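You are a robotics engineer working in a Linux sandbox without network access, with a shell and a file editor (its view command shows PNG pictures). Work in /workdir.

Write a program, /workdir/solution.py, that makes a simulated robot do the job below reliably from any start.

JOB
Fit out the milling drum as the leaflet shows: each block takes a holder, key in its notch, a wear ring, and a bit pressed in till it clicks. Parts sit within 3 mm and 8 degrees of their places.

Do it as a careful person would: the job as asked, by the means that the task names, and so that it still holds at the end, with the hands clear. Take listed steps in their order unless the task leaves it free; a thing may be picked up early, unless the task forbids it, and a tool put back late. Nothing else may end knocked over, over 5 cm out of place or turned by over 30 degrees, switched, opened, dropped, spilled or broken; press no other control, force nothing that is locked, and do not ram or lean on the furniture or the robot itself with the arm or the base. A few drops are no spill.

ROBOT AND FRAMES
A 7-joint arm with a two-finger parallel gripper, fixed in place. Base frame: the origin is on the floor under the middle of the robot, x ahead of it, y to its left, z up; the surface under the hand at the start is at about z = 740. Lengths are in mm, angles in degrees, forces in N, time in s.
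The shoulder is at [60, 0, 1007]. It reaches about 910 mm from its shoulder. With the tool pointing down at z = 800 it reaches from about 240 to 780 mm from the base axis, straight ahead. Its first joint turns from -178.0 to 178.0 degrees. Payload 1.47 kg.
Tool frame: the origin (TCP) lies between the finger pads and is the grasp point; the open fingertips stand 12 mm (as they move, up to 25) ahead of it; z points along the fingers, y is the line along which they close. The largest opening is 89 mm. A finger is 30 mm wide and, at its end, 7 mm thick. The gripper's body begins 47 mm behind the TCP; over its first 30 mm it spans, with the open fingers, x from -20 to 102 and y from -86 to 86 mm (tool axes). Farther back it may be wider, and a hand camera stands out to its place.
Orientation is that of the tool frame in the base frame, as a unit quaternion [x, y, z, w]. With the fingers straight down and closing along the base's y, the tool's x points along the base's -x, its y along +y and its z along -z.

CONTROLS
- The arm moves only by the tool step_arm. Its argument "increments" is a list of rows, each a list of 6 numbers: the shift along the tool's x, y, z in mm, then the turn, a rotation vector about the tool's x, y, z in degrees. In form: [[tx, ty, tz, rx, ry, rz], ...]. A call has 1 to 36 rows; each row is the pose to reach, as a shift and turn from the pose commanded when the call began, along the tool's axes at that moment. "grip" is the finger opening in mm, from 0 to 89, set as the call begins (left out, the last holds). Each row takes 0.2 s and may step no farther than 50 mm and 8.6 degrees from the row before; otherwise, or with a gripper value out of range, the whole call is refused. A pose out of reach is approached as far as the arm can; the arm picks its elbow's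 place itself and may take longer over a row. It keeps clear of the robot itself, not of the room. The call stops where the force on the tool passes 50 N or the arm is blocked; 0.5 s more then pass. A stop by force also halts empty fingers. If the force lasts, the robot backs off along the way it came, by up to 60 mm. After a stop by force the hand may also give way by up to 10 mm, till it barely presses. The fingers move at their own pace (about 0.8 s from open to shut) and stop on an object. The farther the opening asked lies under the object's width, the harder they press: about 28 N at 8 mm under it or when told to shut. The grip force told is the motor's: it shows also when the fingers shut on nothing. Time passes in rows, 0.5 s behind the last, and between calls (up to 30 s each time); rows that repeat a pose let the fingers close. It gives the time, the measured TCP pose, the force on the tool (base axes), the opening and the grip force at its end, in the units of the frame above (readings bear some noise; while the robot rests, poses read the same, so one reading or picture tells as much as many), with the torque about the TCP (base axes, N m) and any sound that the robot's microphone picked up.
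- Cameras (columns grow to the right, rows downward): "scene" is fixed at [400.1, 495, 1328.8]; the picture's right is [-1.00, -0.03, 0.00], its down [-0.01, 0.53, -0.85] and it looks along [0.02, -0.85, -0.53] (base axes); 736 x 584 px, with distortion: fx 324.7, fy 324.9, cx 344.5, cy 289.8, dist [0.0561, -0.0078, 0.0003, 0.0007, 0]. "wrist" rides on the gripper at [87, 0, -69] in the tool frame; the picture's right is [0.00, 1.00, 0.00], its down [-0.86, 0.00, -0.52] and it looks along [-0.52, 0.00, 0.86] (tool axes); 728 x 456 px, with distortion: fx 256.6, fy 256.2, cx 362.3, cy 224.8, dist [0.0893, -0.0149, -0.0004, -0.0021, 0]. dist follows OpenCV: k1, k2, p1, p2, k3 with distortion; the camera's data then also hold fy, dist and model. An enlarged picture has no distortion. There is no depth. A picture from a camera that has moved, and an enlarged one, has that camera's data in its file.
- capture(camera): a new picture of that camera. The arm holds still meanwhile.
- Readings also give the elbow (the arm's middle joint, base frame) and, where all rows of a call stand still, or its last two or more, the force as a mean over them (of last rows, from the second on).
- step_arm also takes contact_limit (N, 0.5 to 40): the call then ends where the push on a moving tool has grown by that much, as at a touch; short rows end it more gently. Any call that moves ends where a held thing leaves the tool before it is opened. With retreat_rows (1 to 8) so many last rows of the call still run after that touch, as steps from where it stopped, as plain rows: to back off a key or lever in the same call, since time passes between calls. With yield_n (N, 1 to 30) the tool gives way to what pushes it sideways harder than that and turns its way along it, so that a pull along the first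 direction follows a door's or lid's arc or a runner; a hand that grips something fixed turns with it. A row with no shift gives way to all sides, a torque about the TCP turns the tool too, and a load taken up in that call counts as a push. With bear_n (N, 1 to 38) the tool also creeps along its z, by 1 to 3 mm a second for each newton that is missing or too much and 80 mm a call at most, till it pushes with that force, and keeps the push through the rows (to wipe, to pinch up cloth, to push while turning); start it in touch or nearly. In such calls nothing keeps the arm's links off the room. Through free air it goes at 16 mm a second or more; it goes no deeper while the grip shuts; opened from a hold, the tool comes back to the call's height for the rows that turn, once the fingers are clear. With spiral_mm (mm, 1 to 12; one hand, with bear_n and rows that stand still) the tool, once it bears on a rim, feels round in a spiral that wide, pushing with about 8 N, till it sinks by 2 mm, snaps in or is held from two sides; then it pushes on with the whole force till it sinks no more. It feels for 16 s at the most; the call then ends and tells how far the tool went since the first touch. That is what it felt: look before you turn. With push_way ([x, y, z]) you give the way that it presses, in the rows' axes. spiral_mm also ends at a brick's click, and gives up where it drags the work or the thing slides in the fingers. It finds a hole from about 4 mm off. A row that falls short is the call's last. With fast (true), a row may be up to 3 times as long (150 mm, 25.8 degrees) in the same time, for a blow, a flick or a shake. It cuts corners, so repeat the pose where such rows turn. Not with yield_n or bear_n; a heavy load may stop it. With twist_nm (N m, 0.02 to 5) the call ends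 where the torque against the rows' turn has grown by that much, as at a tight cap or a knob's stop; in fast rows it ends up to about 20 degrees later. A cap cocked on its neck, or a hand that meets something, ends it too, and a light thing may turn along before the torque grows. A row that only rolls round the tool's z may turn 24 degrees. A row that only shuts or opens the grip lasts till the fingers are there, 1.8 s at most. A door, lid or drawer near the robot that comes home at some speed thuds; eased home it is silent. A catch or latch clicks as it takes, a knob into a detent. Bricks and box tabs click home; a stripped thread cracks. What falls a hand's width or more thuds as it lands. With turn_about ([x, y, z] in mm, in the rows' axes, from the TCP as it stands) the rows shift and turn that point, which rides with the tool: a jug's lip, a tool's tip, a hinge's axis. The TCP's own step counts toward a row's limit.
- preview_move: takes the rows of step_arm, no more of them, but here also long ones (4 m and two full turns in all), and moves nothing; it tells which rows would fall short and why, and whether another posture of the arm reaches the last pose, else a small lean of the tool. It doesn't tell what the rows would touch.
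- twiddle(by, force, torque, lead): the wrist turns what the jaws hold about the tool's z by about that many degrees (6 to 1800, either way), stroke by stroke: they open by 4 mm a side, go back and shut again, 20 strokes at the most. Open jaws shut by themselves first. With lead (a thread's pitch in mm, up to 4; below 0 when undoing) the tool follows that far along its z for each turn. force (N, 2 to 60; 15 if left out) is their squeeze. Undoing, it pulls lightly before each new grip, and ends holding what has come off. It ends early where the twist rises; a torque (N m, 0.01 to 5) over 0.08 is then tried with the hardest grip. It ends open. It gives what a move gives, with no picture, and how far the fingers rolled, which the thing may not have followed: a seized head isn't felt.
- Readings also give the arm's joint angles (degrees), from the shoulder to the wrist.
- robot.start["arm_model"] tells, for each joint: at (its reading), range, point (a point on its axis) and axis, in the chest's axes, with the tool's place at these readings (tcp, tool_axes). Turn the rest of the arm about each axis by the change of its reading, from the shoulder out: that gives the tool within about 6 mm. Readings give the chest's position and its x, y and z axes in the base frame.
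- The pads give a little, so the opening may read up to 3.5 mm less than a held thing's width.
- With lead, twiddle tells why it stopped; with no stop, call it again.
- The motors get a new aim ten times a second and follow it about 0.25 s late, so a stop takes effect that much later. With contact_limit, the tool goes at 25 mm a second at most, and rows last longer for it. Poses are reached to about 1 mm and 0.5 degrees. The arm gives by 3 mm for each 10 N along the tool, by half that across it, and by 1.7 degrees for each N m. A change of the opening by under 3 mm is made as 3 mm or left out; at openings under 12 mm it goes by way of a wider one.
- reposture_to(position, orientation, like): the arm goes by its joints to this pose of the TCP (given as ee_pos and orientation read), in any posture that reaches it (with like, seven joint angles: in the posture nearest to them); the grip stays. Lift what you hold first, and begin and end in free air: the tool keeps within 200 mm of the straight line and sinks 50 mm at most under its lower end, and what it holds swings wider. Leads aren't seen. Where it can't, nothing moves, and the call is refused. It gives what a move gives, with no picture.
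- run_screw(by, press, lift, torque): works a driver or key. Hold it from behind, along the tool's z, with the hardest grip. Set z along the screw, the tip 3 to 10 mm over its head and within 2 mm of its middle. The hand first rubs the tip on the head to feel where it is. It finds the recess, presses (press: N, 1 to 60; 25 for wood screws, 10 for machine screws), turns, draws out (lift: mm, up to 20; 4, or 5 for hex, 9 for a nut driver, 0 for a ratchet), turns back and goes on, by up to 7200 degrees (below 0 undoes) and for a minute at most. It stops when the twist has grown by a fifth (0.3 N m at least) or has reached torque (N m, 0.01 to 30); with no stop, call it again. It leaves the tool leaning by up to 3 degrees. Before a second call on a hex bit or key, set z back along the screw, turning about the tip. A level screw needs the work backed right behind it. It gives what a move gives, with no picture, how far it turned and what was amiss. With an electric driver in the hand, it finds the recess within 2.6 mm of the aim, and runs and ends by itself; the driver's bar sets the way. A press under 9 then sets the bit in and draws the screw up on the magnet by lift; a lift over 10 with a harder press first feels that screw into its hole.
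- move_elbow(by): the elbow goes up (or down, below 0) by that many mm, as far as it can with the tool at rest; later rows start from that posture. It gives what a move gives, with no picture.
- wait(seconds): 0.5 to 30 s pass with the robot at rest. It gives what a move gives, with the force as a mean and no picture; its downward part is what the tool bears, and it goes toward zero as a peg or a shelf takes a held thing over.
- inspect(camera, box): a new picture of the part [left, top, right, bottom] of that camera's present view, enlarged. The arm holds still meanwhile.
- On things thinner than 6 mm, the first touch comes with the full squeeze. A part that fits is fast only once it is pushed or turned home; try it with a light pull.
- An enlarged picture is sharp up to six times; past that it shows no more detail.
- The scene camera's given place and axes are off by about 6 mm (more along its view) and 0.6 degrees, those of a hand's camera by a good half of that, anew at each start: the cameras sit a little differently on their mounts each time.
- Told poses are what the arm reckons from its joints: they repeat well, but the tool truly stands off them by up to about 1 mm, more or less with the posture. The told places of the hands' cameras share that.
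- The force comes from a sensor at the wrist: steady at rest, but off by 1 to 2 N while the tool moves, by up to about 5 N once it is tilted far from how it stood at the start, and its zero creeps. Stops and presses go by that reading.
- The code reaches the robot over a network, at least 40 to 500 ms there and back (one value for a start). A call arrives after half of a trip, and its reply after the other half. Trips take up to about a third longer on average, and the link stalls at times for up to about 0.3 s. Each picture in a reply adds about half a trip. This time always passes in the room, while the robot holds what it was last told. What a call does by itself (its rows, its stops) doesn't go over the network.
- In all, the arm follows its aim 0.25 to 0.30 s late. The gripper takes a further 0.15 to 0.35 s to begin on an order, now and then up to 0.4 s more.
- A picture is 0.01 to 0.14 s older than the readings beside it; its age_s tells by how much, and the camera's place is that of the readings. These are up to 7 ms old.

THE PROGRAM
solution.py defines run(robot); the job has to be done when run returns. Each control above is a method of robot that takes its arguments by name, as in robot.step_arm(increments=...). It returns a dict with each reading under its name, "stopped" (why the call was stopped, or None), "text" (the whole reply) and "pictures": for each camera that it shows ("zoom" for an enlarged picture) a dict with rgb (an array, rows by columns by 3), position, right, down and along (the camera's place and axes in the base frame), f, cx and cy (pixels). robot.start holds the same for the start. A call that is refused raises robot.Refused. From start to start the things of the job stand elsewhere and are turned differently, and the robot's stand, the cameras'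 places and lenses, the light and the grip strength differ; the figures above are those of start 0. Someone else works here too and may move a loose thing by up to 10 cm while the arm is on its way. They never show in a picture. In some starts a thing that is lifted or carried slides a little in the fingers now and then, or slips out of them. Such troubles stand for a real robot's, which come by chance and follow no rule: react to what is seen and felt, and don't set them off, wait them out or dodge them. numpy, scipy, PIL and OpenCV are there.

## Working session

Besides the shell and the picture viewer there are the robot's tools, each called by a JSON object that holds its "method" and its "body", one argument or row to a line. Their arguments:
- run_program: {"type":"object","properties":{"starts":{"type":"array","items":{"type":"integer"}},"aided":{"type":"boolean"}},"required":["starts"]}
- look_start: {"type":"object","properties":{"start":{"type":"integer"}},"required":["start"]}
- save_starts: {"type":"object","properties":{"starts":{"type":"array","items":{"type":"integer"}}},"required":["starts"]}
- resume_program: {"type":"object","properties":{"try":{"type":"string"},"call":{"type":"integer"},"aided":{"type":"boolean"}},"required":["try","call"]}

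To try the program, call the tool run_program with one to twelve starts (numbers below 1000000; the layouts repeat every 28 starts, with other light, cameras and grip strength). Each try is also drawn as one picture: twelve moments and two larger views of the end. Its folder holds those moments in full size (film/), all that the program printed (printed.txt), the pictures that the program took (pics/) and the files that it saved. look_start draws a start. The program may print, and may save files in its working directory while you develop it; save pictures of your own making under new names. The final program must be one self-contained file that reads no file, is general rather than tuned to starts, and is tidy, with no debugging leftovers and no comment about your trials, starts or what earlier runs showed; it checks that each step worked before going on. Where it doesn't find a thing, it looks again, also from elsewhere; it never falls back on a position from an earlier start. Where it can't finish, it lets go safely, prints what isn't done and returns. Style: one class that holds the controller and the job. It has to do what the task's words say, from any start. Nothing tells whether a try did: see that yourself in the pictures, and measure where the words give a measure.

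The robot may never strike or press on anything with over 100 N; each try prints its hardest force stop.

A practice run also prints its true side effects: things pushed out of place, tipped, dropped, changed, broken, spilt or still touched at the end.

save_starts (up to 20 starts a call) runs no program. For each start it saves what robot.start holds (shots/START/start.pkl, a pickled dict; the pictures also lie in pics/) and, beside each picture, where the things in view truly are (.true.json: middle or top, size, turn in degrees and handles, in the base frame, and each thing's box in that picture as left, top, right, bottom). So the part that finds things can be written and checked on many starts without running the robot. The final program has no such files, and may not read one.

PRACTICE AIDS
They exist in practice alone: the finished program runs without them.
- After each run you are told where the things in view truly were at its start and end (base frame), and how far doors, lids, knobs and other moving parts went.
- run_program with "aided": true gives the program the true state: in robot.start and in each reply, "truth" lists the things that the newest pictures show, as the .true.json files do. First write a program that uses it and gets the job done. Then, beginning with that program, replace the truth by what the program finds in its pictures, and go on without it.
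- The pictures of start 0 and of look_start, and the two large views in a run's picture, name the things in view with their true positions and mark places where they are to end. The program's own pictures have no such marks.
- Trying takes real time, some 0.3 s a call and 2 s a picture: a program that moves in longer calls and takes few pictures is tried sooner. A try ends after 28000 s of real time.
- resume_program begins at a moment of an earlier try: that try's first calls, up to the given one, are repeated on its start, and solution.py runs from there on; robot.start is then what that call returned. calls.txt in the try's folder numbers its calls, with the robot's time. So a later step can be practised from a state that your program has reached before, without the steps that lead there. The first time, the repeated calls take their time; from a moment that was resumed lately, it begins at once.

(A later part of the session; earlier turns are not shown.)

```bash
cd /workdir/dev; cat p1_base.py p2_arm.py
```

```text
"""Fits out a milling drum: a holder, a wear ring and a cutter bit for each of its four blocks.

Lengths are in mm, angles in degrees, forces in N. Poses are 4 x 4 matrices in the base frame.
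"""
from itertools import product
from types import SimpleNamespace

import cv2
import numpy as np
from scipy import ndimage
from scipy.optimize import least_squares
from scipy.spatial import ConvexHull
from scipy.spatial.transform import Rotation

X, Y, Z = np.eye(3)


# ---------------------------------------------------------------- geometry

def unit(v):
    v = np.asarray(v, float)
    return v / (np.linalg.norm(v, axis=-1, keepdims=True) + 1e-12)


def pose(place=(0, 0, 0), turn=(0, 0, 0)):
    """The pose with this place and this rotation vector; either may be a stack."""
    place, turn = np.broadcast_arrays(np.asarray(place, float), np.asarray(turn, float))
    out = np.zeros(place.shape[:-1] + (4, 4))
    rotation = Rotation.from_rotvec(np.radians(turn).reshape(-1, 3))
    out[..., :3, :3] = rotation.as_matrix().reshape(place.shape + (3,))
    out[..., :3, 3] = place
    out[..., 3, 3] = 1
    return out


def spin(axis, angle):
    return pose(turn=np.multiply.outer(angle, axis))


def frame(place, z, x):
    """The pose at this place with this z axis, and its x axis as near as can be to x."""
    z = unit(z)
    y = unit(np.cross(z, x))
    out = pose(place)
    out[:3, :3] = np.c_[np.cross(y, z), y, z]
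    return out


def inverse(T):
    return np.linalg.inv(T)


def apply(T, points):
    return np.asarray(points, float) @ np.swapaxes(T[..., :3, :3], -1, -2) + (
        T[..., None, :3, 3] if T.ndim > 2 else T[:3, 3])


def turn_of(T):
    return Rotation.from_matrix(T[..., :3, :3]).as_rotvec(degrees=True)


def angle(a, b):
    return np.degrees(np.arccos(np.clip((unit(a) * unit(b)).sum(-1), -1, 1)))


def heading(v):
    return np.degrees(np.arctan2(v[..., 1], v[..., 0]))


def level(bearing):
    """The horizontal unit vector with this heading."""
    a = np.radians(bearing)
    return np.stack([np.cos(a), np.sin(a), 0 * a], -1)


def wrap(a):
    return (a + 180) % 360 - 180


def soft(value, edge, width):
    """A smooth step from 0 to 1 as the value passes the edge."""
    return np.clip(0.5 + (value - edge) / (2 * width), 0, 1)


def box(x, y, z):
    return np.array(list(product(x, y, z)), float)


def barrel(*profile):
    """The corners of a convex body of revolution with this (radius, height) profile."""
    return np.vstack([level(np.arange(0, 360, 22.5)) * r + Z * z for r, z in profile])


def solid(corners):
    """A convex body as its corners, its bounding planes and its bounding sphere."""
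    planes = np.unique(ConvexHull(corners).equations.round(4), axis=0)
    middle = (corners.min(0) + corners.max(0)) / 2
    return SimpleNamespace(corners=corners, planes=planes, middle=middle,
                           radius=np.linalg.norm(corners - middle, axis=1).max())


def placed(T, solids):
    back = inverse(T)
    return [SimpleNamespace(corners=apply(T, s.corners), planes=s.planes @ back,
                            middle=apply(T, s.middle), radius=s.radius) for s in solids]


def gap(points, solids, most=30.0):
    """The distance of each point from the nearest solid (below 0 inside), up to `most`."""
    flat = points.reshape(-1, 3)
    out = np.full(len(flat), float(most))
    low, high = flat.min(0) - most, flat.max(0) + most
    for s in solids:
        a, b = s.corners.min(0), s.corners.max(0)
        if (a > high).any() or (b < low).any():
            continue
        near = np.flatnonzero(((flat > a - most) & (flat < b + most)).all(1))
        depth = (s.planes[:, :3] @ flat[near].T + s.planes[:, 3:]).max(0)
        out[near] = np.minimum(out[near], depth)
    return out.reshape(points.shape[:-1])


def first_hit(origin, ways, solids, shrink=0.0):
    """How far rays from the origin along these unit vectors run till they meet a solid."""
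    out = np.full(len(ways), np.inf)
    for s in solids:
        to = s.middle - origin
        near = np.flatnonzero(to @ to - (ways @ to) ** 2 < s.radius ** 2)
        if len(near):
            rate = s.planes[:, :3] @ ways[near].T
            rate[np.abs(rate) < 1e-9] = 1e-9
            run = -(s.planes[:, :3] @ origin + s.planes[:, 3] + shrink)[:, None] / rate
            enter = np.where(rate < 0, run, 0).max(0)
            leave = np.where(rate > 0, run, np.inf).min(0)
            out[near] = np.minimum(out[near], np.where(enter < leave, enter, np.inf))
    return out


def skin(corners, pitch):
    """Points on the faces of a six-faced body whose corners are in the order of box()."""
    c = corners.reshape(2, 2, 2, 3)
    steps = [np.linspace(0, 1, int(np.linalg.norm(np.diff(c, axis=k), axis=-1).max() / pitch) + 2)
             for k in range(3)]
    t = np.array(list(product(*steps)))
    t = t[((t == 0) | (t == 1)).any(1)]
    w = np.stack([1 - t, t], -1)
    return np.einsum('ni,nj,nk,ijkd->nd', w[:, 0], w[:, 1], w[:, 2], c)


def line(a, b, count):
    """Edge points: rows of a place and a tangent."""
    a, b = np.asarray(a, float), np.asarray(b, float)
    t = np.linspace(0.1, 0.9, count)[:, None]
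    return np.hstack([a + t * (b - a), np.tile(unit(b - a), (count, 1))])


def circle(radius, centre, count, start=0, end=360):
    a = start + (np.arange(count) + 0.5) / count * (end - start)
    return np.hstack([level(a) * radius + centre, level(a + 90)])


def moved(T, edges):
    return np.hstack([apply(T, edges[:, :3]), edges[:, 3:] @ T[:3, :3].T])


# ---------------------------------------------------------------- the things of the job

BENCH_HEIGHT = 740.0

# The drum's frame lies on the bench under its middle, with x away from the side that the blocks
# lean to. A block's frame lies in the mouth of its bore, with z out of it and x to the notch.
BLOCKS = [pose(place) @ spin(Z, 180) @ spin(Y, lean) for place, lean in (
    ((63.9, -120, 107.3), 16), ((29.9, -40, 120.3), 22),
    ((-5.3, 40, 129.8), 28), ((-41.3, 120, 135.5), 34))]
BLOCK_FACE = np.vstack(
    [line((-29, -28, 0), (-29, 28, 0), 10), circle(14.1, 0, 24, 30, 330)]
    + [line((a, s * b, 0), (c, s * d, 0), count) for s in (1, -1) for a, b, c, d, count in (
        (-29, 28, 19, 28, 8), (19, 28, 29, 20, 3), (29, 20, 29, 5.6, 3), (14, 5.6, 29, 5.6, 4))])
DRUM = [solid(corners) for corners in (
    [box((-98.5, 98.5), (-207, 207), (0, 10))]
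    + [barrel((11, 10), (9, 19)) + (x, y, 0) for x in (-74, 74) for y in (-190, 190)]
    + [apply(pose((-78, 0, -216.5)) @ spin(Y, a), box((-26, 26), (-170, 170), (286, 300)))
       for a in (1, 11, 21, 31)]
    + [np.array([(x, y + t, z) for t in (-5, 5) for x, z in ((-85, 10), (85, 10), (85, 25),
                                                             (0, 60), (-85, 70))], float)
       for y in (-140, 140)]
    + [apply(T, box((-29, 29), (-28, 28), (-90, 0))) for T in BLOCKS])]

# The bench top reaches this far in the drum's frame; its back strip holds stores.
BENCH_X, BENCH_Y = (-220, 365), (-640, 640)
STORES = [solid(box((365, 800), (-900, 900), (0, 240))), solid(box((500, 800), (-900, 900), (0, 900)))]

# A part's frame lies in its underside with z along its axis; a holder's key is on its x side.
KEY = np.array([(x, y, z) for y in (-5, 5)
                for x, z in ((12, 23), (27, 23), (27, 60.4), (21.4, 67), (12, 67))], float)
KEY_EDGES = np.vstack(
    [line((a, y, b), (c, y, d), count) for y in (-5, 5) for a, b, c, d, count in (
        (27, 25, 27, 60.4, 8), (27, 60.4, 21.5, 67, 3), (21.5, 36, 21.5, 67, 6), (15, 24, 27, 24, 3))]
    + [line((x, -5, z), (x, 5, z), 3) for x, z in ((27, 60.4), (21.9, 67), (27, 23))])
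PROFILES = {
    'holder': [((11.7, 0), (13.7, 2), (13.7, 35)), ((22, 35), (22, 75.5), (20.5, 77)),
               ((13.4, 77), (13.4, 82), (12.4, 83))],
    'ring': [((22, 0), (22, 10))],
    'bit': [((8, 0), (9.7, 2), (9.7, 44)), ((19, 44), (19, 55.5)), ((15, 55.5), (15, 62)),
            ((17.2, 62), (9, 83)), ((8.5, 83), (5, 92), (0.3, 97))]}
RIMS = {
    'holder': ((11.7, 0), (13.7, 2), (22, 35), (22, 75.5), (20.5, 77), (13.4, 82), (10.4, 83)),
    'ring': ((21.8, 10), (14.2, 10)),
    'bit': ((8, 0), (19, 44), (19, 55.5), (17.2, 62), (9, 83))}
MIDDLE = {'holder': 50.0, 'ring': 5.0, 'bit': 55.0}
CROWN = {'holder': 22.0, 'ring': 5.0, 'bit': 19.0}     # a lying part's top, over its middle
PARTS = tuple(PROFILES)

# How high a fitted part's underside lies over its block's face, how far it has to go from where
# it begins to enter, and how far short of its seat the hand lets go of it.
SEAT = {'holder': -35.0, 'ring': 42.0, 'bit': 8.0}
TRAVEL = {'holder': 35.0, 'ring': 6.0, 'bit': 44.0}
LET_GO = {'holder': 0.0, 'ring': 0.0, 'bit': 19.0}

# The wooden stands: half width, height and the radius of their four holes.
STANDS = {'holder stand': (70, 36, 15), 'bit stand': (65, 40, 11.2)}
LEAFLET_TOP = np.array([112.0, 0, 265])

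SHAPES = {kind: [solid(barrel(*piece)) for piece in pieces] for kind, pieces in PROFILES.items()}
SURFACE = {kind: np.vstack([s.corners for s in solids]) for kind, solids in SHAPES.items()}
SHAPES['key'] = [solid(KEY)]
SHAPES['leaflet'] = [solid(np.array([p + Y * y for y in (-210, 210)
                                     for p in (0 * X, LEAFLET_TOP, 193 * X)]))]
SHAPES.update({kind: [solid(box((-half, half), (-half, half), (0, height)))]
               for kind, (half, height, _) in STANDS.items()})
EDGES = {kind: np.vstack([circle(r, Z * z, int(r) + 8) for r, z in rims])
         for kind, rims in RIMS.items()}
EDGES['leaflet'] = np.vstack([line(-210 * Y, 210 * Y, 40)] + [
    line(Y * y, Y * y + 0.5 * LEAFLET_TOP, 14) for y in (-210, 210)])
EDGES.update({kind: np.vstack([moved(spin(Z, a), np.vstack([
    line((half, -half, height), (half, half, height), 8), circle(hole, (37, 37, height), 14)]))
    for a in (0, 90, 180, 270)]) for kind, (half, height, hole) in STANDS.items()})

# First guesses for the joints, each with the elbow's swivel; all but the first serve near the base.
POSTURES = ((0, (0, 0, 0, 110, 0, 65, 0)), (90, (80, 20, -70, 160, 35, 40, 0)),
            (-90, (-80, 20, 70, 160, -35, 40, 0)))
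WRIST_CAMERA = frame((87, 0, -69.6), (-0.517, 0, 0.856), Y)
NO_PLAN = SimpleNamespace(cost=np.inf, thing=None, act=None)
SURE = 0.42     # the share of a model's edges that a picture has to bear out
GOOD = 0.56     # from this share on, no other pose is tried
IN_VIEW = 9     # so many of the hand's pieces can show in the wrist camera


def fingertip(opening):
    """How far the fingertips stand ahead of the TCP at this opening."""
    return np.sqrt(51.7 ** 2 - (opening / 2 - 10) ** 2) - 26.5


def hand_pieces(opening):
    """The hand in the tool frame, as six-faced bodies, each with the pitch to sample it at."""
    y, z = opening / 2, fingertip(opening)
    corner = z - 60 - 20 * (opening / 89) ** 0.7
    link = np.array([(x, *p) for x in (-7, 7) for p in (
        (y + 12, z - 55), (y + 18, z - 42), (y + 38, corner - 14), (y + 51, corner + 3))])
    finger = [(box((-15.5, 15.5), (y, y + 7.5), (z - 40, z)), 4),
              (box((-8.5, 8.5), (y + 7.5, y + 14), (z - 40, z - 8)), 6),
              (box((-14, 14), (y + 2, y + 19), (z - 56, z - 38)), 8), (link, 8)]
    body = box((-25, 25), (-52, 52), (-155, -47))
    body[::2, 0] *= 1.5
    stalk = box((35, 88), (-6, 6), (-128, -112))
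    stalk[4:, 2] += 32
    return finger + [(c * (1, -1, 1), pitch) for c, pitch in finger] + [
        (body, 14), (stalk, 14), (box((76, 108), (-15, 15), (-99, -65)), 12),
        (box((-55, -30), (-18, 18), (-121, -80)), 12),
        (box((-42, 42), (-55, 55), (-280, -155)), 25)]


def grips(kind, first_roll=0.0):
    """The ways to hold a part: the tool's poses in the part's frame, their widths and their costs.

    They come as arrays by style and by roll about the part's axis. A style is a pitch about the
    closing line and a place on the pads; with a pitch above 0 the camera faces the part's foot.
    """
    styles = []
    for pitch in range(-60, 61, 15) if kind == 'ring' else range(-165, 181, 15):
        sine, cosine = abs(np.sin(np.radians(pitch))), np.cos(np.radians(pitch))
        if kind == 'ring':
            # The pads' lowest corners stay just off the bench, close to where the ring touches.
            aside = (45 - abs(pitch)) / 5.5
            places = [(5, np.sign(pitch) * (15.5 - 3.5 * sine - aside * cosine),
                       3.5 * cosine - aside * sine, abs(pitch) / 15)]
        elif kind == 'holder':
            places = [(57.5, 0, 12, 0), (57.5, 6, 8, 0.5), (57.5, -6, 8, 0.5), (66, 0, 7, 0.8)]
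        else:
            places = [(50, 0, 13, 0), (50, 0, 8, 0.2), (50, 6, 8, 0.3), (50, -6, 8, 0.3),
                      (50, 0, 4, 1.2)]
            if 45 <= abs(pitch) <= 135:
                places += [(24, 0, 7, 2.0), (12, 0, 7, 2.5)]
        styles += [(pitch, *place) for place in places]
    pitch, height, side, reach, cost = np.array(styles).T[..., None]
    rolls = first_roll + np.arange(0, 360, 15)
    across, along, _ = level(rolls).T
    bulge = np.maximum(0, 27 * np.abs(along) + 5 * np.abs(across) - 22) * (kind == 'holder')
    widths = bulge + (np.where(height < 44, 19.4, 38.0) if kind == 'bit' else 44 + 0 * height)
    shift = np.stack(np.broadcast_arrays(-side, -np.sign(along) * bulge / 2,
                                         reach - fingertip(widths)), -1)
    poses = pose(height[..., None] * Z) @ spin(Z, rolls) @ spin(Y, 180 - pitch) @ pose(shift)
    return poses, widths, cost + np.abs(pitch) / 90 + np.minimum(bulge, 1.0)


class Trouble(Exception):
    """A step didn't work out."""


class Lost(Trouble):
    """A step didn't work out, and a part has to be looked for again."""

    def __init__(self, why, thing):
        super().__init__(why)
        self.thing = thing


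class DrumFitter:
    """The controller and the job."""

    def __init__(self, robot):
        self.robot = robot
        self.held = None                # the part in the fingers
        self.sounds = []
        self.read(robot.start)
        self.chest = pose(robot.start['chest position'])
        self.chest[:3, :3] = np.transpose(robot.start['chest axes'])
        self.arm = {key: np.array(value, float) for key, value in robot.start['arm_model'].items()}
        self.shoulder = apply(self.chest, self.arm['point'][1])
        self.lens = robot.start['pictures']['wrist']
        self.mount = np.eye(4)          # the wrist camera's true pose in its told pose
        self.wood = None                # the bench's colour in the wrist camera
        self.bench = BENCH_HEIGHT
        self.drum = None
        self.things = []
        self.misgrips = []              # tool poses at which a grip went wrong

    # ------------------------------------------------------------ the arm

    def read(self, reply):
        self.reply = reply
        self.tool = pose(reply['ee_pos'],
                         Rotation.from_quat(reply['orientation']).as_rotvec(degrees=True))
        self.joints = np.array(reply['joint angles'], float)
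        self.opening = reply['gripper_width']
        self.sounds.append(str(reply.get('heard', '')))
        if self.held is not None and self.opening < 6:
            thing, self.held = self.held, None
            thing.pose = self.tool @ thing.in_hand
            raise Lost(f'the {thing.kind} slipped out of the fingers', thing)
        return reply

    def forward(self, joints):
        """For a stack of joint angles: the tool's poses, and the joints' points and axes."""
        arm = self.arm
        T = np.tile(self.chest, (len(joints), 1, 1))
        points, axes = [], []
        for point, axis, turned in zip(arm['point'], unit(arm['axis']), (joints - arm['at']).T):
            points.append(T[:, :3, :3] @ point + T[:, :3, 3])
            axes.append(T[:, :3, :3] @ axis)
            step = spin(axis, turned)
            step[:, :3, 3] = point - step[:, :3, :3] @ point
            T = T @ step
        tool = frame(arm['tcp'], arm['tool_axes'][2], arm['tool_axes'][0])
        return T @ tool, np.stack(points, 1), np.stack(axes, 1)

    def solve(self, poses, q, swivel):
        """Joint angles near q for a stack of poses, with the elbow swung so many mm to the left,
        and the strain of each: 0 if easy, more near the arm's limits, infinite if out of reach."""
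        left = unit(np.cross(Z, poses[:, :3, 3] - 247 * poses[:, :3, 2] - self.shoulder))
        for _ in range(20):
            T, points, axes = self.forward(q)
            aside = swivel - ((points[:, 3] - self.shoulder) * left).sum(1)
            miss = np.c_[poses[:, :3, 3] - T[:, :3, 3], 4 * turn_of(poses @ inverse(T)), 0.1 * aside]
            swing = np.radians(np.cross(axes, points[:, 3:4] - points)) @ left[..., None]
            swing[:, 3:] = 0
            J = np.concatenate([np.radians(np.cross(axes, T[:, None, :3, 3] - points)), 4 * axes,
                                0.1 * swing], 2)
            step = (J @ np.linalg.solve(J.transpose(0, 2, 1) @ J + 0.03 * np.eye(7),
                                        miss[..., None]))[..., 0]
            q = q + step * np.minimum(1, 25 / (np.abs(step).max(1, keepdims=True) + 1e-9))
            q[:, 3] = np.clip(q[:, 3], 26, 179)
        q = wrap(q)
        strain = (np.maximum(0, 55 - q[:, 3]) / 25 + np.maximum(0, q[:, 3] - 145) / 20
                  + np.maximum(0, 25 - q[:, 5]) / 25 + np.maximum(0, q[:, 5] - 130) / 30
                  + np.maximum(0, np.abs(q[:, 4]) - 90) / 50
                  + np.maximum(0, np.abs(q[:, 6]) - 120) / 60 + np.abs(swivel) / 90
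                  + np.maximum(0, np.abs(q[:, 1]) - 15) * (q[:, 3] > 140) / 20)
        low, high = self.arm['range'].T
        fine = ((np.linalg.norm(miss[:, :6], axis=1) < 1)
                & (q > low + 6).all(1) & (q < high - 6).all(1))
        return q, np.where(fine, strain, np.inf)

    def postures(self, poses, like=None):
        """The easiest joint angles for a stack of poses (or those near `like`), and their strain."""
        if like is not None:
            q = np.broadcast_to(like, (len(poses), 7))
            T, points, _ = self.forward(q)
            left = unit(np.cross(Z, T[:, :3, 3] - 247 * T[:, :3, 2] - self.shoulder))
            return self.solve(poses, q, ((points[:, 3] - self.shoulder) * left).sum(1))
        wrist = poses[:, :3, 3] - 247 * poses[:, :3, 2] - self.shoulder
        joints, strain = np.zeros((len(poses), 7)), np.full(len(poses), np.inf)
        todo = np.arange(len(poses))
        for swivel, seed in POSTURES:
            q = np.tile(np.array(seed, float), (len(todo), 1))
            q[:, 0] += heading(wrist[todo])
            twist = inverse(self.forward(q)[0]) @ poses[todo]
            q[:, 6] = np.degrees(np.arctan2(twist[:, 1, 0] - twist[:, 0, 1],
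                                            twist[:, 0, 0] + twist[:, 1, 1]))
            q, cost = self.solve(poses[todo], q, swivel)
            better = (cost < strain[todo]) | (swivel == 0)
            joints[todo[better]], strain[todo[better]] = q[better], cost[better]
            todo = np.flatnonzero((strain > 1.2) & (np.linalg.norm(wrist, axis=1) < 380))
            if not len(todo):
                break
        return joints, strain

    def follow(self, poses, pace=45.0, **options):
        """Moves the tool through these poses; returns why it was stopped, or None."""
        path, last = [], self.tool
        for T in poses:
            shift, turn = T[:3, 3] - last[:3, 3], turn_of(inverse(last) @ T)
            count = int(max(np.linalg.norm(shift) / pace, np.linalg.norm(turn) / 7.5)) + 1
            path += [pose(shift * t) @ last @ pose(turn=turn * t)
                     for t in np.arange(1, count + 1) / count]
            last = T
        start = self.tool
        for k in range(0, len(path), 36):
            steps = inverse(start) @ np.array(path[k:k + 36])
            rows = np.hstack([steps[:, :3, 3], turn_of(steps)])
            if self.read(self.robot.step_arm(increments=rows.tolist(), **options))['stopped']:
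                return self.reply['stopped']
            start = path[k:k + 36][-1]
        return None

    def offset(self, T):
        """How far the tool is from this pose, with a degree counted as 2 mm."""
        miss = inverse(self.tool) @ T
        return max(np.linalg.norm(miss[:3, 3]), 2 * np.linalg.norm(turn_of(miss)))

        self.read(self.robot.step_arm(increments=[[0.0] * 6], grip=float(np.clip(opening, 0, 89))))
```

```bash
cd /workdir/dev; cat p3_cam.py p4_move.py
```

```text
    # ------------------------------------------------------------ pictures

    def view(self, picture, on_hand=True):
        """A picture with its camera, and with the hand as it stood when it was taken."""
        told = frame(picture['position'], picture['along'], picture['right'])
        lab = cv2.cvtColor(picture['rgb'].astype(np.float32) / 255, cv2.COLOR_RGB2Lab)
        return SimpleNamespace(
            rgb=picture['rgb'], lab=cv2.GaussianBlur(lab, (0, 0), 0.8) * np.float32([1, 1.3, 1.3]),
            told=told, camera=told @ self.mount if on_hand else told, lens=picture,
            tool=self.tool, maps=None,
            hand=placed(self.tool, [solid(c) for c, _ in hand_pieces(self.opening)[:IN_VIEW]]))

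    @staticmethod
    def pixels(camera, lens, points):
        """Where points show in a picture; far outside it if they are out of the lens's field."""
        p = (points - camera[:3, 3]) @ camera[:3, :3]
        depth = np.maximum(p[..., 2], 1e-3)
        x, y = p[..., 0] / depth, p[..., 1] / depth
        r2 = x * x + y * y
        if 'dist' in lens:
            k1, k2, p1, p2, k3 = lens['dist']
            gain = 1 + r2 * (k1 + r2 * (k2 + r2 * k3))
            x, y = (x * gain + 2 * p1 * x * y + p2 * (r2 + 2 * x * x),
                    y * gain + 2 * p2 * x * y + p1 * (r2 + 2 * y * y))
        out = np.stack([lens['cx'] + lens['f'] * x, lens['cy'] + lens.get('fy', lens['f']) * y], -1)
        out[r2 > 4] = -1000
        return out.astype(np.float32)

    def sample(self, view, image, points, outside=np.nan):
        """The image's values where the points show."""
        at = self.pixels(view.camera, view.lens, points).reshape(-1, 2)
        count = len(at)
        at = np.pad(at, ((0, -count % 512), (0, 0))).reshape(-1, 512, 2)
        values = cv2.remap(image, at, None, cv2.INTER_LINEAR, borderValue=(outside,) * 4)
        return values.reshape(-1, *image.shape[2:])[:count].reshape(
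            points.shape[:-1] + image.shape[2:])

    @staticmethod
    def in_sight(view, points, solids, shrink=0.5):
        """Which of the points no solid hides."""
        eye = view.camera[:3, 3]
        return first_hit(eye, unit(points - eye), solids, shrink) > np.linalg.norm(
            points - eye, axis=1)

    def photograph(self, points):
        """An enlarged wrist picture that holds these points."""
        at = self.pixels(self.tool @ WRIST_CAMERA @ self.mount, self.lens, points)
        size = np.array(self.lens['rgb'].shape[1::-1])
        low, high = np.clip(at.min(0), 0, size), np.clip(at.max(0), 0, size)
        half = size / 2 * np.clip(((high - low) / size).max(), 1 / 6, 1)
        middle = np.clip((low + high) / 2, half, size - half)
        area = np.r_[middle - half, middle + half].round().astype(int).tolist()
        return self.view(self.robot.inspect(camera='wrist', box=area)['pictures']['zoom'])

    # ------------------------------------------------------------ fitting models to edges

    def seek(self, view, edges, reach):
        """Looks across each model edge for the picture's edge, up to `reach` mm to either side.

        Returns the directions looked along, how far off the edges lie, and how clear they are.
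        """
        points, tangents = edges[:, :3], edges[:, 3:]
        rays = points - view.camera[:3, 3]
        across = unit(np.cross(rays, tangents))
        pixel = np.median(rays @ view.camera[:3, 2]) / view.lens['f']
        reach = max(reach, 2 * pixel)
        count = int(np.clip(reach / (0.6 * pixel), 4, 24))
        step = reach / count
        offsets = np.arange(-count - 2, count + 3) * step
        probes = (points[:, None, None] + offsets[:, None, None] * across[:, None, None]
                  + np.array([-1, 0, 1])[:, None] * max(0.7, 1.5 * pixel) * tangents[:, None, None])
        colour = self.sample(view, view.lab, probes).mean(2)
        change = np.linalg.norm(colour[:, 2:] - colour[:, :-2], axis=2) / min(1, step / pixel)
        inside = np.isfinite(change[:, count + 1])
        change = np.nan_to_num(change)
        before, here, after = change[:, :-2], change[:, 1:-1], change[:, 2:]
        offsets = offsets[2:-2]
        merit = (np.sqrt(here) * ((here > before) & (here >= after))
                 * np.exp(-1.2 * (offsets / reach) ** 2))
        best = np.arange(len(edges)), merit.argmax(1)
        bend = np.minimum(before[best] - 2 * here[best] + after[best], -1e-6)
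        shift = offsets[best[1]] + step * np.clip((before[best] - after[best]) / (2 * bend), -1, 1)
        clear = soft(here[best], 3.5, 2.5) * (merit[best] > 0)
        return SimpleNamespace(points=points[inside], across=across[inside], shift=shift[inside],
                               clear=clear[inside], inside=inside, pixel=pixel, reach=reach)

    @staticmethod
    def robust_step(J, shift, clear, scale, stiffness, pull):
        """The parameter change that best explains the shifts, with little heed to stray ones."""
        change = np.zeros(J.shape[1])
        for widen in (3, 2, 1.4, 1, 1):
            weight = clear / (1 + ((shift - J @ change) / (scale * widen)) ** 2) ** 2
            change = np.linalg.solve((J.T * weight) @ J + np.diag(stiffness + 1e-2),
                                     (J.T * weight) @ shift + stiffness * pull)
        return change

    def fit(self, T, model, views, reaches, stiffness=0.0, anchor=None, calibrate=False):
        """Refines a pose till the edges that model(T, view) gives lie on the pictures' edges.

        `stiffness` ties the pose to the anchor pose (at first, to itself), in its own axes.
        With `calibrate`, the wrist camera's mount is refined too.
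        """
        anchor = T if anchor is None else anchor
        stiffness = np.broadcast_to(stiffness, 6)
        if calibrate:
            stiffness = np.r_[stiffness, 0.05, 0.05, 0.05, 4, 4, 4]
        for reach in reaches:
            rows, found = [], []
            for view in views:
                edges = model(T, view)
                if len(edges):
                    e = self.seek(view, edges, reach)
                    rows.append(np.hstack([
                        sign * np.hstack([e.across @ F[:3, :3], np.radians(
                            np.cross(e.points - F[:3, 3], e.across)) @ F[:3, :3]])
                        for sign, F in [(1, T), (-1, view.camera)][:1 + calibrate]]))
                    found.append(np.c_[e.shift, e.clear, np.full(len(e.shift), e.reach / 3)])
            if not rows:
                break
            pull = np.concatenate([np.r_[D[:3, 3], turn_of(D)] for D in [
                inverse(T) @ anchor, inverse(self.mount)][:1 + calibrate]])
            change = self.robust_step(np.vstack(rows), *np.vstack(found).T, stiffness, pull)
            T = T @ pose(change[:3], change[3:6])
            if calibrate:
                self.mount = self.mount @ pose(change[6:9], change[9:])
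                for view in views:
                    view.camera = view.told @ self.mount
        return T

    def agreement(self, T, model, views, slack=0.7):
        """The share of a model's visible edges that the pictures bear out."""
        marks = [np.zeros(8)]
        for view in views:
            edges = model(T, view)
            if len(edges):
                e = self.seek(view, edges, 2 * slack)
                marks.append(e.clear * np.exp(-0.5 * (e.shift / max(slack, 0.7 * e.pixel)) ** 2))
        return np.concatenate(marks).mean()

    def best_fit(self, starts, model, views, reaches, stiffness=0.0):
        """The best of the fits from several starting poses, with its agreement."""
        rough = [self.fit(T, model, views, reaches[:2], stiffness) for T in starts]
        rough.sort(key=lambda T: -self.agreement(T, model, views, reaches[1] / 4))
        fits = [self.fit(T, model, views, reaches[1:], stiffness) for T in rough[:4]]
        marks = [self.agreement(T, model, views) for T in fits]
        return fits[np.argmax(marks)], max(marks)

    # ------------------------------------------------------------ finding the drum

    def drum_edges(self, T, view):
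        edges = moved(T, np.vstack([moved(block, BLOCK_FACE) for block in BLOCKS]))
        return edges[self.in_sight(view, edges[:, :3], view.hand + placed(T, DRUM), 1.0)]

    def spot_drum(self, views):
        """The drum's rough pose from its row of yellow blocks, and how well that matches."""
        pitch = 5.0
        axis = np.arange(-1000, 1000, pitch)
        plane = np.stack([*np.meshgrid(axis, axis), np.full((len(axis),) * 2, self.bench + 100)], -1)
        layers = []
        for view in views:
            r, g, b = np.moveaxis(np.log(view.rgb.astype(np.float32) + 8), -1, 0)
            yellow = soft(g - b, 0.8, 0.15) * soft(r - g, 0.55, -0.1) * soft(g, 4.0, 0.2)
            layers.append(self.sample(view, yellow, plane))
        seen = np.isfinite(layers)
        yellow = (np.nansum(layers, 0) / np.maximum(seen.sum(0), 1)).astype(np.float32)
        yellow[np.abs(np.linalg.norm(plane[..., :2], axis=-1) - 600) > 400] = 0
        local = plane[160:241, 160:241] * (1, 1, 0)
        best = 0, None
        for yaw in range(0, 360, 4):
            back = apply(spin(Z, -yaw), local)
            template = sum((np.abs(back - apply(T, (0, 0, -25)) * (1, 1, 0)) < (40, 30, 1)).all(-1)
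                           for T in BLOCKS).astype(np.float32)
            template = template / template.sum() - 1.5 / template.size
            match = cv2.filter2D(yellow, -1, template)
            match[angle(plane * (1, 1, 0), level(yaw)) > 60] = 0
            at = np.unravel_index(match.argmax(), match.shape)
            if match[at] > best[0]:
                best = match[at], pose(plane[at] - 100 * Z, Z * yaw)
        return best

    # ------------------------------------------------------------ getting about

    def obstacles(self, *ignored):
        """All that the hand has to keep clear of, but for the bench and the ignored things."""
        solids = [] if self.drum is None else placed(self.drum, DRUM + STORES)
        for thing in self.things:
            if thing is not self.held and not any(thing is other for other in ignored):
                solids += placed(thing.pose, SHAPES[thing.kind] + SHAPES['key'] * thing.keyed)
        return solids

    def hand_points(self, opening, coarse=1.0):
        return np.vstack([skin(c, pitch * coarse) for c, pitch in hand_pieces(opening)])

    def room(self, poses, points, solids, most=30.0):
        """For each tool pose, how far these points of the tool stay from solids and bench."""
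        world = apply(poses, points)
        return np.minimum(gap(world, solids, most), world[..., 2] - self.bench).min(-1)

    def raised(self, T, height, like):
        """The pose lifted to this height and drawn in as far as the arm needs, with its joints."""
        out = unit((T[:3, 3] - self.shoulder) * (1, 1, 0))
        lift = Z * max(0, height - T[2, 3])
        poses = pose(lift - np.outer([0, 30, 60, 100, 150, -40, -80], out)) @ T
        joints, strain = self.postures(poses, like)
        best = np.argmin(strain + 0.3 * np.arange(len(poses)))
        return (poses[best], joints[best]) if np.isfinite(strain[best]) else None

    def route(self, goal, like, floor):
        """The lowest clear way to the goal: the pose to rise to, and the joints to cross over to."""
        points = self.hand_points(self.opening, 2)
        if self.held is not None:
            points = np.vstack([points, apply(self.held.in_hand, SURFACE[self.held.kind])])
        solids = self.obstacles()
        ends = self.room(np.array([self.tool, goal]), points, solids)
        lowest = max(floor, min(self.tool[2, 3], goal[2, 3]))
        if self.held is None and self.offset(goal) > 120:
            lowest = max(lowest, self.bench + 140)
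        best = -np.inf, None
        for height in np.arange(lowest, max(lowest, self.bench + 420) + 1, 30):
            up, down = self.raised(self.tool, height, self.joints), self.raised(goal, height, like)
            if up is None or down is None:
                continue
            count = int(np.abs(down[1] - up[1]).max() / 3) + 2
            legs = [pose(np.outer(np.linspace(0, 1, 9), top[:3, 3] - T[:3, 3])) @ T
                    for T, top in ((self.tool, up[0]), (goal, down[0]))]
            path = np.concatenate(legs + [self.forward(np.linspace(up[1], down[1], count))[0]])
            near = np.linalg.norm(path[:, None, :3, 3] - [self.tool[:3, 3], goal[:3, 3]], axis=2)
            wanted = np.minimum(25, (np.minimum(ends, 25) - 3 + 0.12 * near).min(1))
            spare = (self.room(path, points, solids) - wanted).min()
            if spare > best[0]:
                best = spare, (up[0], down[1])
            if spare >= 0:
                break
        if best[0] < -8:
            raise Trouble('found no clear way for the hand')
        return best[1]

    def swing(self, joints):
        """Turns the joints evenly to these angles, in hops so short that each goes straight."""
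        count = int((np.abs(joints - self.joints) / [50, 35, 50, 50, 70, 60, 120]).max()) + 1
        hops = np.linspace(self.joints, joints, count + 1)[1:]
        for hop, T in zip(hops, self.forward(hops)[0]):
            try:
                stopped = self.read(self.robot.reposture_to(
                    position=T[:3, 3].tolist(), like=hop.tolist(),
                    orientation=Rotation.from_matrix(T[:3, :3]).as_quat().tolist()))['stopped']
            except self.robot.Refused:
                stopped = self.follow(self.forward(np.linspace(self.joints, hop, 8)[1:])[0])
                stopped = stopped or (self.offset(T) > 10 and 'the arm is in its own way')
            if stopped:
                return stopped
        return None

    def travel(self, goal, floor=0.0, then=None):
        """Takes the hand to a pose in free air, in the posture that suits the pose after it."""
        like = self.postures((goal if then is None else then)[None])[0][0]
        top, joints = self.route(goal, like, floor)
        stopped = self.offset(top) > 3 and self.follow([top])
        stopped = stopped or self.swing(joints)
        for _ in range(2):
            if not stopped and self.offset(goal) > 3:
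                stopped = self.follow([goal])
        if self.offset(goal) > 5:
            raise Trouble(f"the arm didn't get where it was sent ({stopped or 'out of reach'})")

    # ------------------------------------------------------------ the first look round

    def aimed(self, target, distance, way, side):
        """The tool pose from which the wrist camera looks straight at the target."""
        T = frame((0, 0, 0), way, side)
        return pose(target - apply(T @ WRIST_CAMERA, Z * distance)) @ T

    def overhead(self, spot, half=250.0, height=490.0):
        """A picture of this patch of the bench from above it, or as near to that as the arm gets."""
        out = (spot - self.shoulder) * (1, 1, 0)
        distance, out = np.linalg.norm(out), unit(out)
        reach = np.clip(distance, 370, 700)
        eye = self.shoulder * (1, 1, 0) + out * reach + Z * (self.bench + height)
        lean = np.degrees(np.arctan2(distance - reach, height)) + 16
        self.travel(self.aimed(eye, 0, np.tan(np.radians(lean)) * out - Z, out),
                    eye[2] - 160)
        left = np.cross(Z, out)
        return self.photograph(spot * (1, 1, 0) + Z * self.bench
                               + half * np.array([out, -out, left, -left]))

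    def find_drum(self):
        """Finds the drum, and calibrates the wrist camera on the faces of its blocks."""
        match, guess = self.spot_drum([self.view(self.robot.start['pictures']['scene'], False)])
        spots = [guess[:3, 3]] if match > 0.05 else []
        spots += [self.shoulder + 520 * level(heading(self.tool[:3, 3] - self.shoulder) + a)
                  for a in (0, -40, 40, -80, 80)]
        for spot in spots:
            views = [self.overhead(spot)]
            match, guess = self.spot_drum(views)
            if match < 0.2:
                continue
            starts = [guess @ pose((x, y, 0), Z * yaw)
                      for x, y, yaw in product((-10, 0, 10), (-10, 0, 10), (-4, 0, 4))]
            T, mark = self.best_fit(starts, self.drum_edges, views, (10, 7, 5, 4, 3),
                                    [0, 0, 0.05, 1e4, 1e4, 0])
            if mark > 0.55:
                self.drum = T
                break
        else:
            raise Trouble("didn't find the drum")
        faces = apply(self.drum, np.vstack([moved(T, BLOCK_FACE)[:, :3] for T in BLOCKS]))
        middle, axes = faces.mean(0), self.drum[:3, :3]
        for way, side in (((0.6, 0, -1), X), ((0.2, 0.15, -1), Y), ((0, 0, -1), X),
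                          ((0.2, -0.15, -1), -Y)):
            poses = np.array([self.aimed(middle, distance, axes @ way, axes @ side)
                              for distance in range(300, 460, 20)])
            usable = np.isfinite(self.postures(poses)[1]) & (poses[:, 2, 3] > self.bench + 315)
            if usable.any():
                self.travel(poses[usable.argmax()], self.bench + 315)
                views.append(self.photograph(middle + 1.1 * (faces - middle)))
        self.calibrate(views, faces)
        self.bench = self.drum[2, 3]
        return views

    def calibrate(self, views, faces):
        """Solves for the camera's mount and the drum's pose from several pictures of it."""
        local = apply(inverse(self.drum), faces[::10])
        seen = []
        for view in views:
            starts = [pose(view.camera[:3, :2] @ shift) @ self.drum
                      for shift in product((-12, -6, 0, 6, 12), repeat=2)]
            T, mark = self.best_fit(starts, self.drum_edges, [view], (6, 4, 3, 2, 1.5),
                                    [0, 0, 0.05, 300, 300, 30])
            if mark > 0.55:
                seen.append((view, apply(inverse(view.camera) @ T, local)))
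        if len(seen) < 3:
            raise Trouble("couldn't make out the drum's blocks")

        def unpack(x):
            return pose(x[:3], x[3:6]), self.drum @ pose(x[6:9], Z * x[9])

        def misses(x):
            mount, drum = unpack(x)
            return np.concatenate([x[:6] * [0.2, 0.2, 0.2, 2, 2, 2]] + [
                (apply(view.told @ mount, points) - apply(drum, local)).ravel()
                for view, points in seen])

        self.mount, self.drum = unpack(least_squares(misses, np.zeros(10)).x)
        for view in views:
            view.camera = view.told @ self.mount
        self.drum = self.fit(self.drum, self.drum_edges, [view for view, _ in seen],
                             (3, 2, 1.5, 1, 1), [0, 0, 0, 1e4, 1e4, 0], calibrate=True)

    def survey(self, near=None):
        """Pictures of the bench or a patch of it, so close that each spot shows in several."""
        if near is not None:
            x, y, _ = apply(inverse(self.drum), near)
            spots = [(np.clip(x + a, -130, 260), y + b, 0)
                     for a, b in ((-90, -110), (90, -110), (90, 110), (-90, 110))]
            return [self.overhead(spot, 230, 440) for spot in apply(self.drum, spots)]
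        spots = apply(self.drum, [(x, way * y, 0) for x, way in ((-70, 1), (170, -1))
                                  for y in (-460, -230, 0, 230, 460)])
        return [self.overhead(spot) for spot in spots]

    def close_look(self, spot, count=3, half=65.0, facing=None):
        """Pictures of what lies about this spot, from near by and from different sides, or from
        the side that a given direction faces."""
        out = unit((spot - self.shoulder) * (1, 1, 0))
        solids = self.obstacles()
        poses, costs = [], []
        for tilt, bearing, distance, dip in product((15, 35, 55), range(0, 360, 45),
                                                    (200, 270, 350), (0, 22)):
            way = level(heading(out) + bearing) * np.tan(np.radians(tilt)) - Z
            camera = frame(spot - distance * unit(way), way, np.cross(out, Z)) @ spin(X, -dip)
            poses.append(camera @ inverse(WRIST_CAMERA))
            costs.append(distance / 100 + abs(tilt - 30) / 30)
        poses = np.array(poses)
        ways = apply(poses, WRIST_CAMERA[:3, 3:].T)[:, 0] - spot
        costs = np.array(costs) + self.postures(poses)[1] + np.maximum(0, poses[:, 2, 2] + 0.6) * 5
        costs[self.room(poses, self.hand_points(self.opening, 2), solids) < 22] = np.inf
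        beyond = [s for s in solids if gap(spot[None], [s])[0] > 12]
        costs[first_hit(spot, unit(ways), beyond) < np.linalg.norm(ways, axis=1)] += 3
        if facing is not None:
            costs += angle(ways, facing) / 12
        views = []
        while len(views) < count and np.isfinite(costs.min()):
            best = costs.argmin()
            costs += 5 * np.maximum(0, 1 - angle(ways, ways[best]) / 55)
            costs[best] = np.inf
            self.travel(poses[best])
            views.append(self.photograph(spot + half * np.vstack([np.eye(3), -np.eye(3)])))
        return views
```

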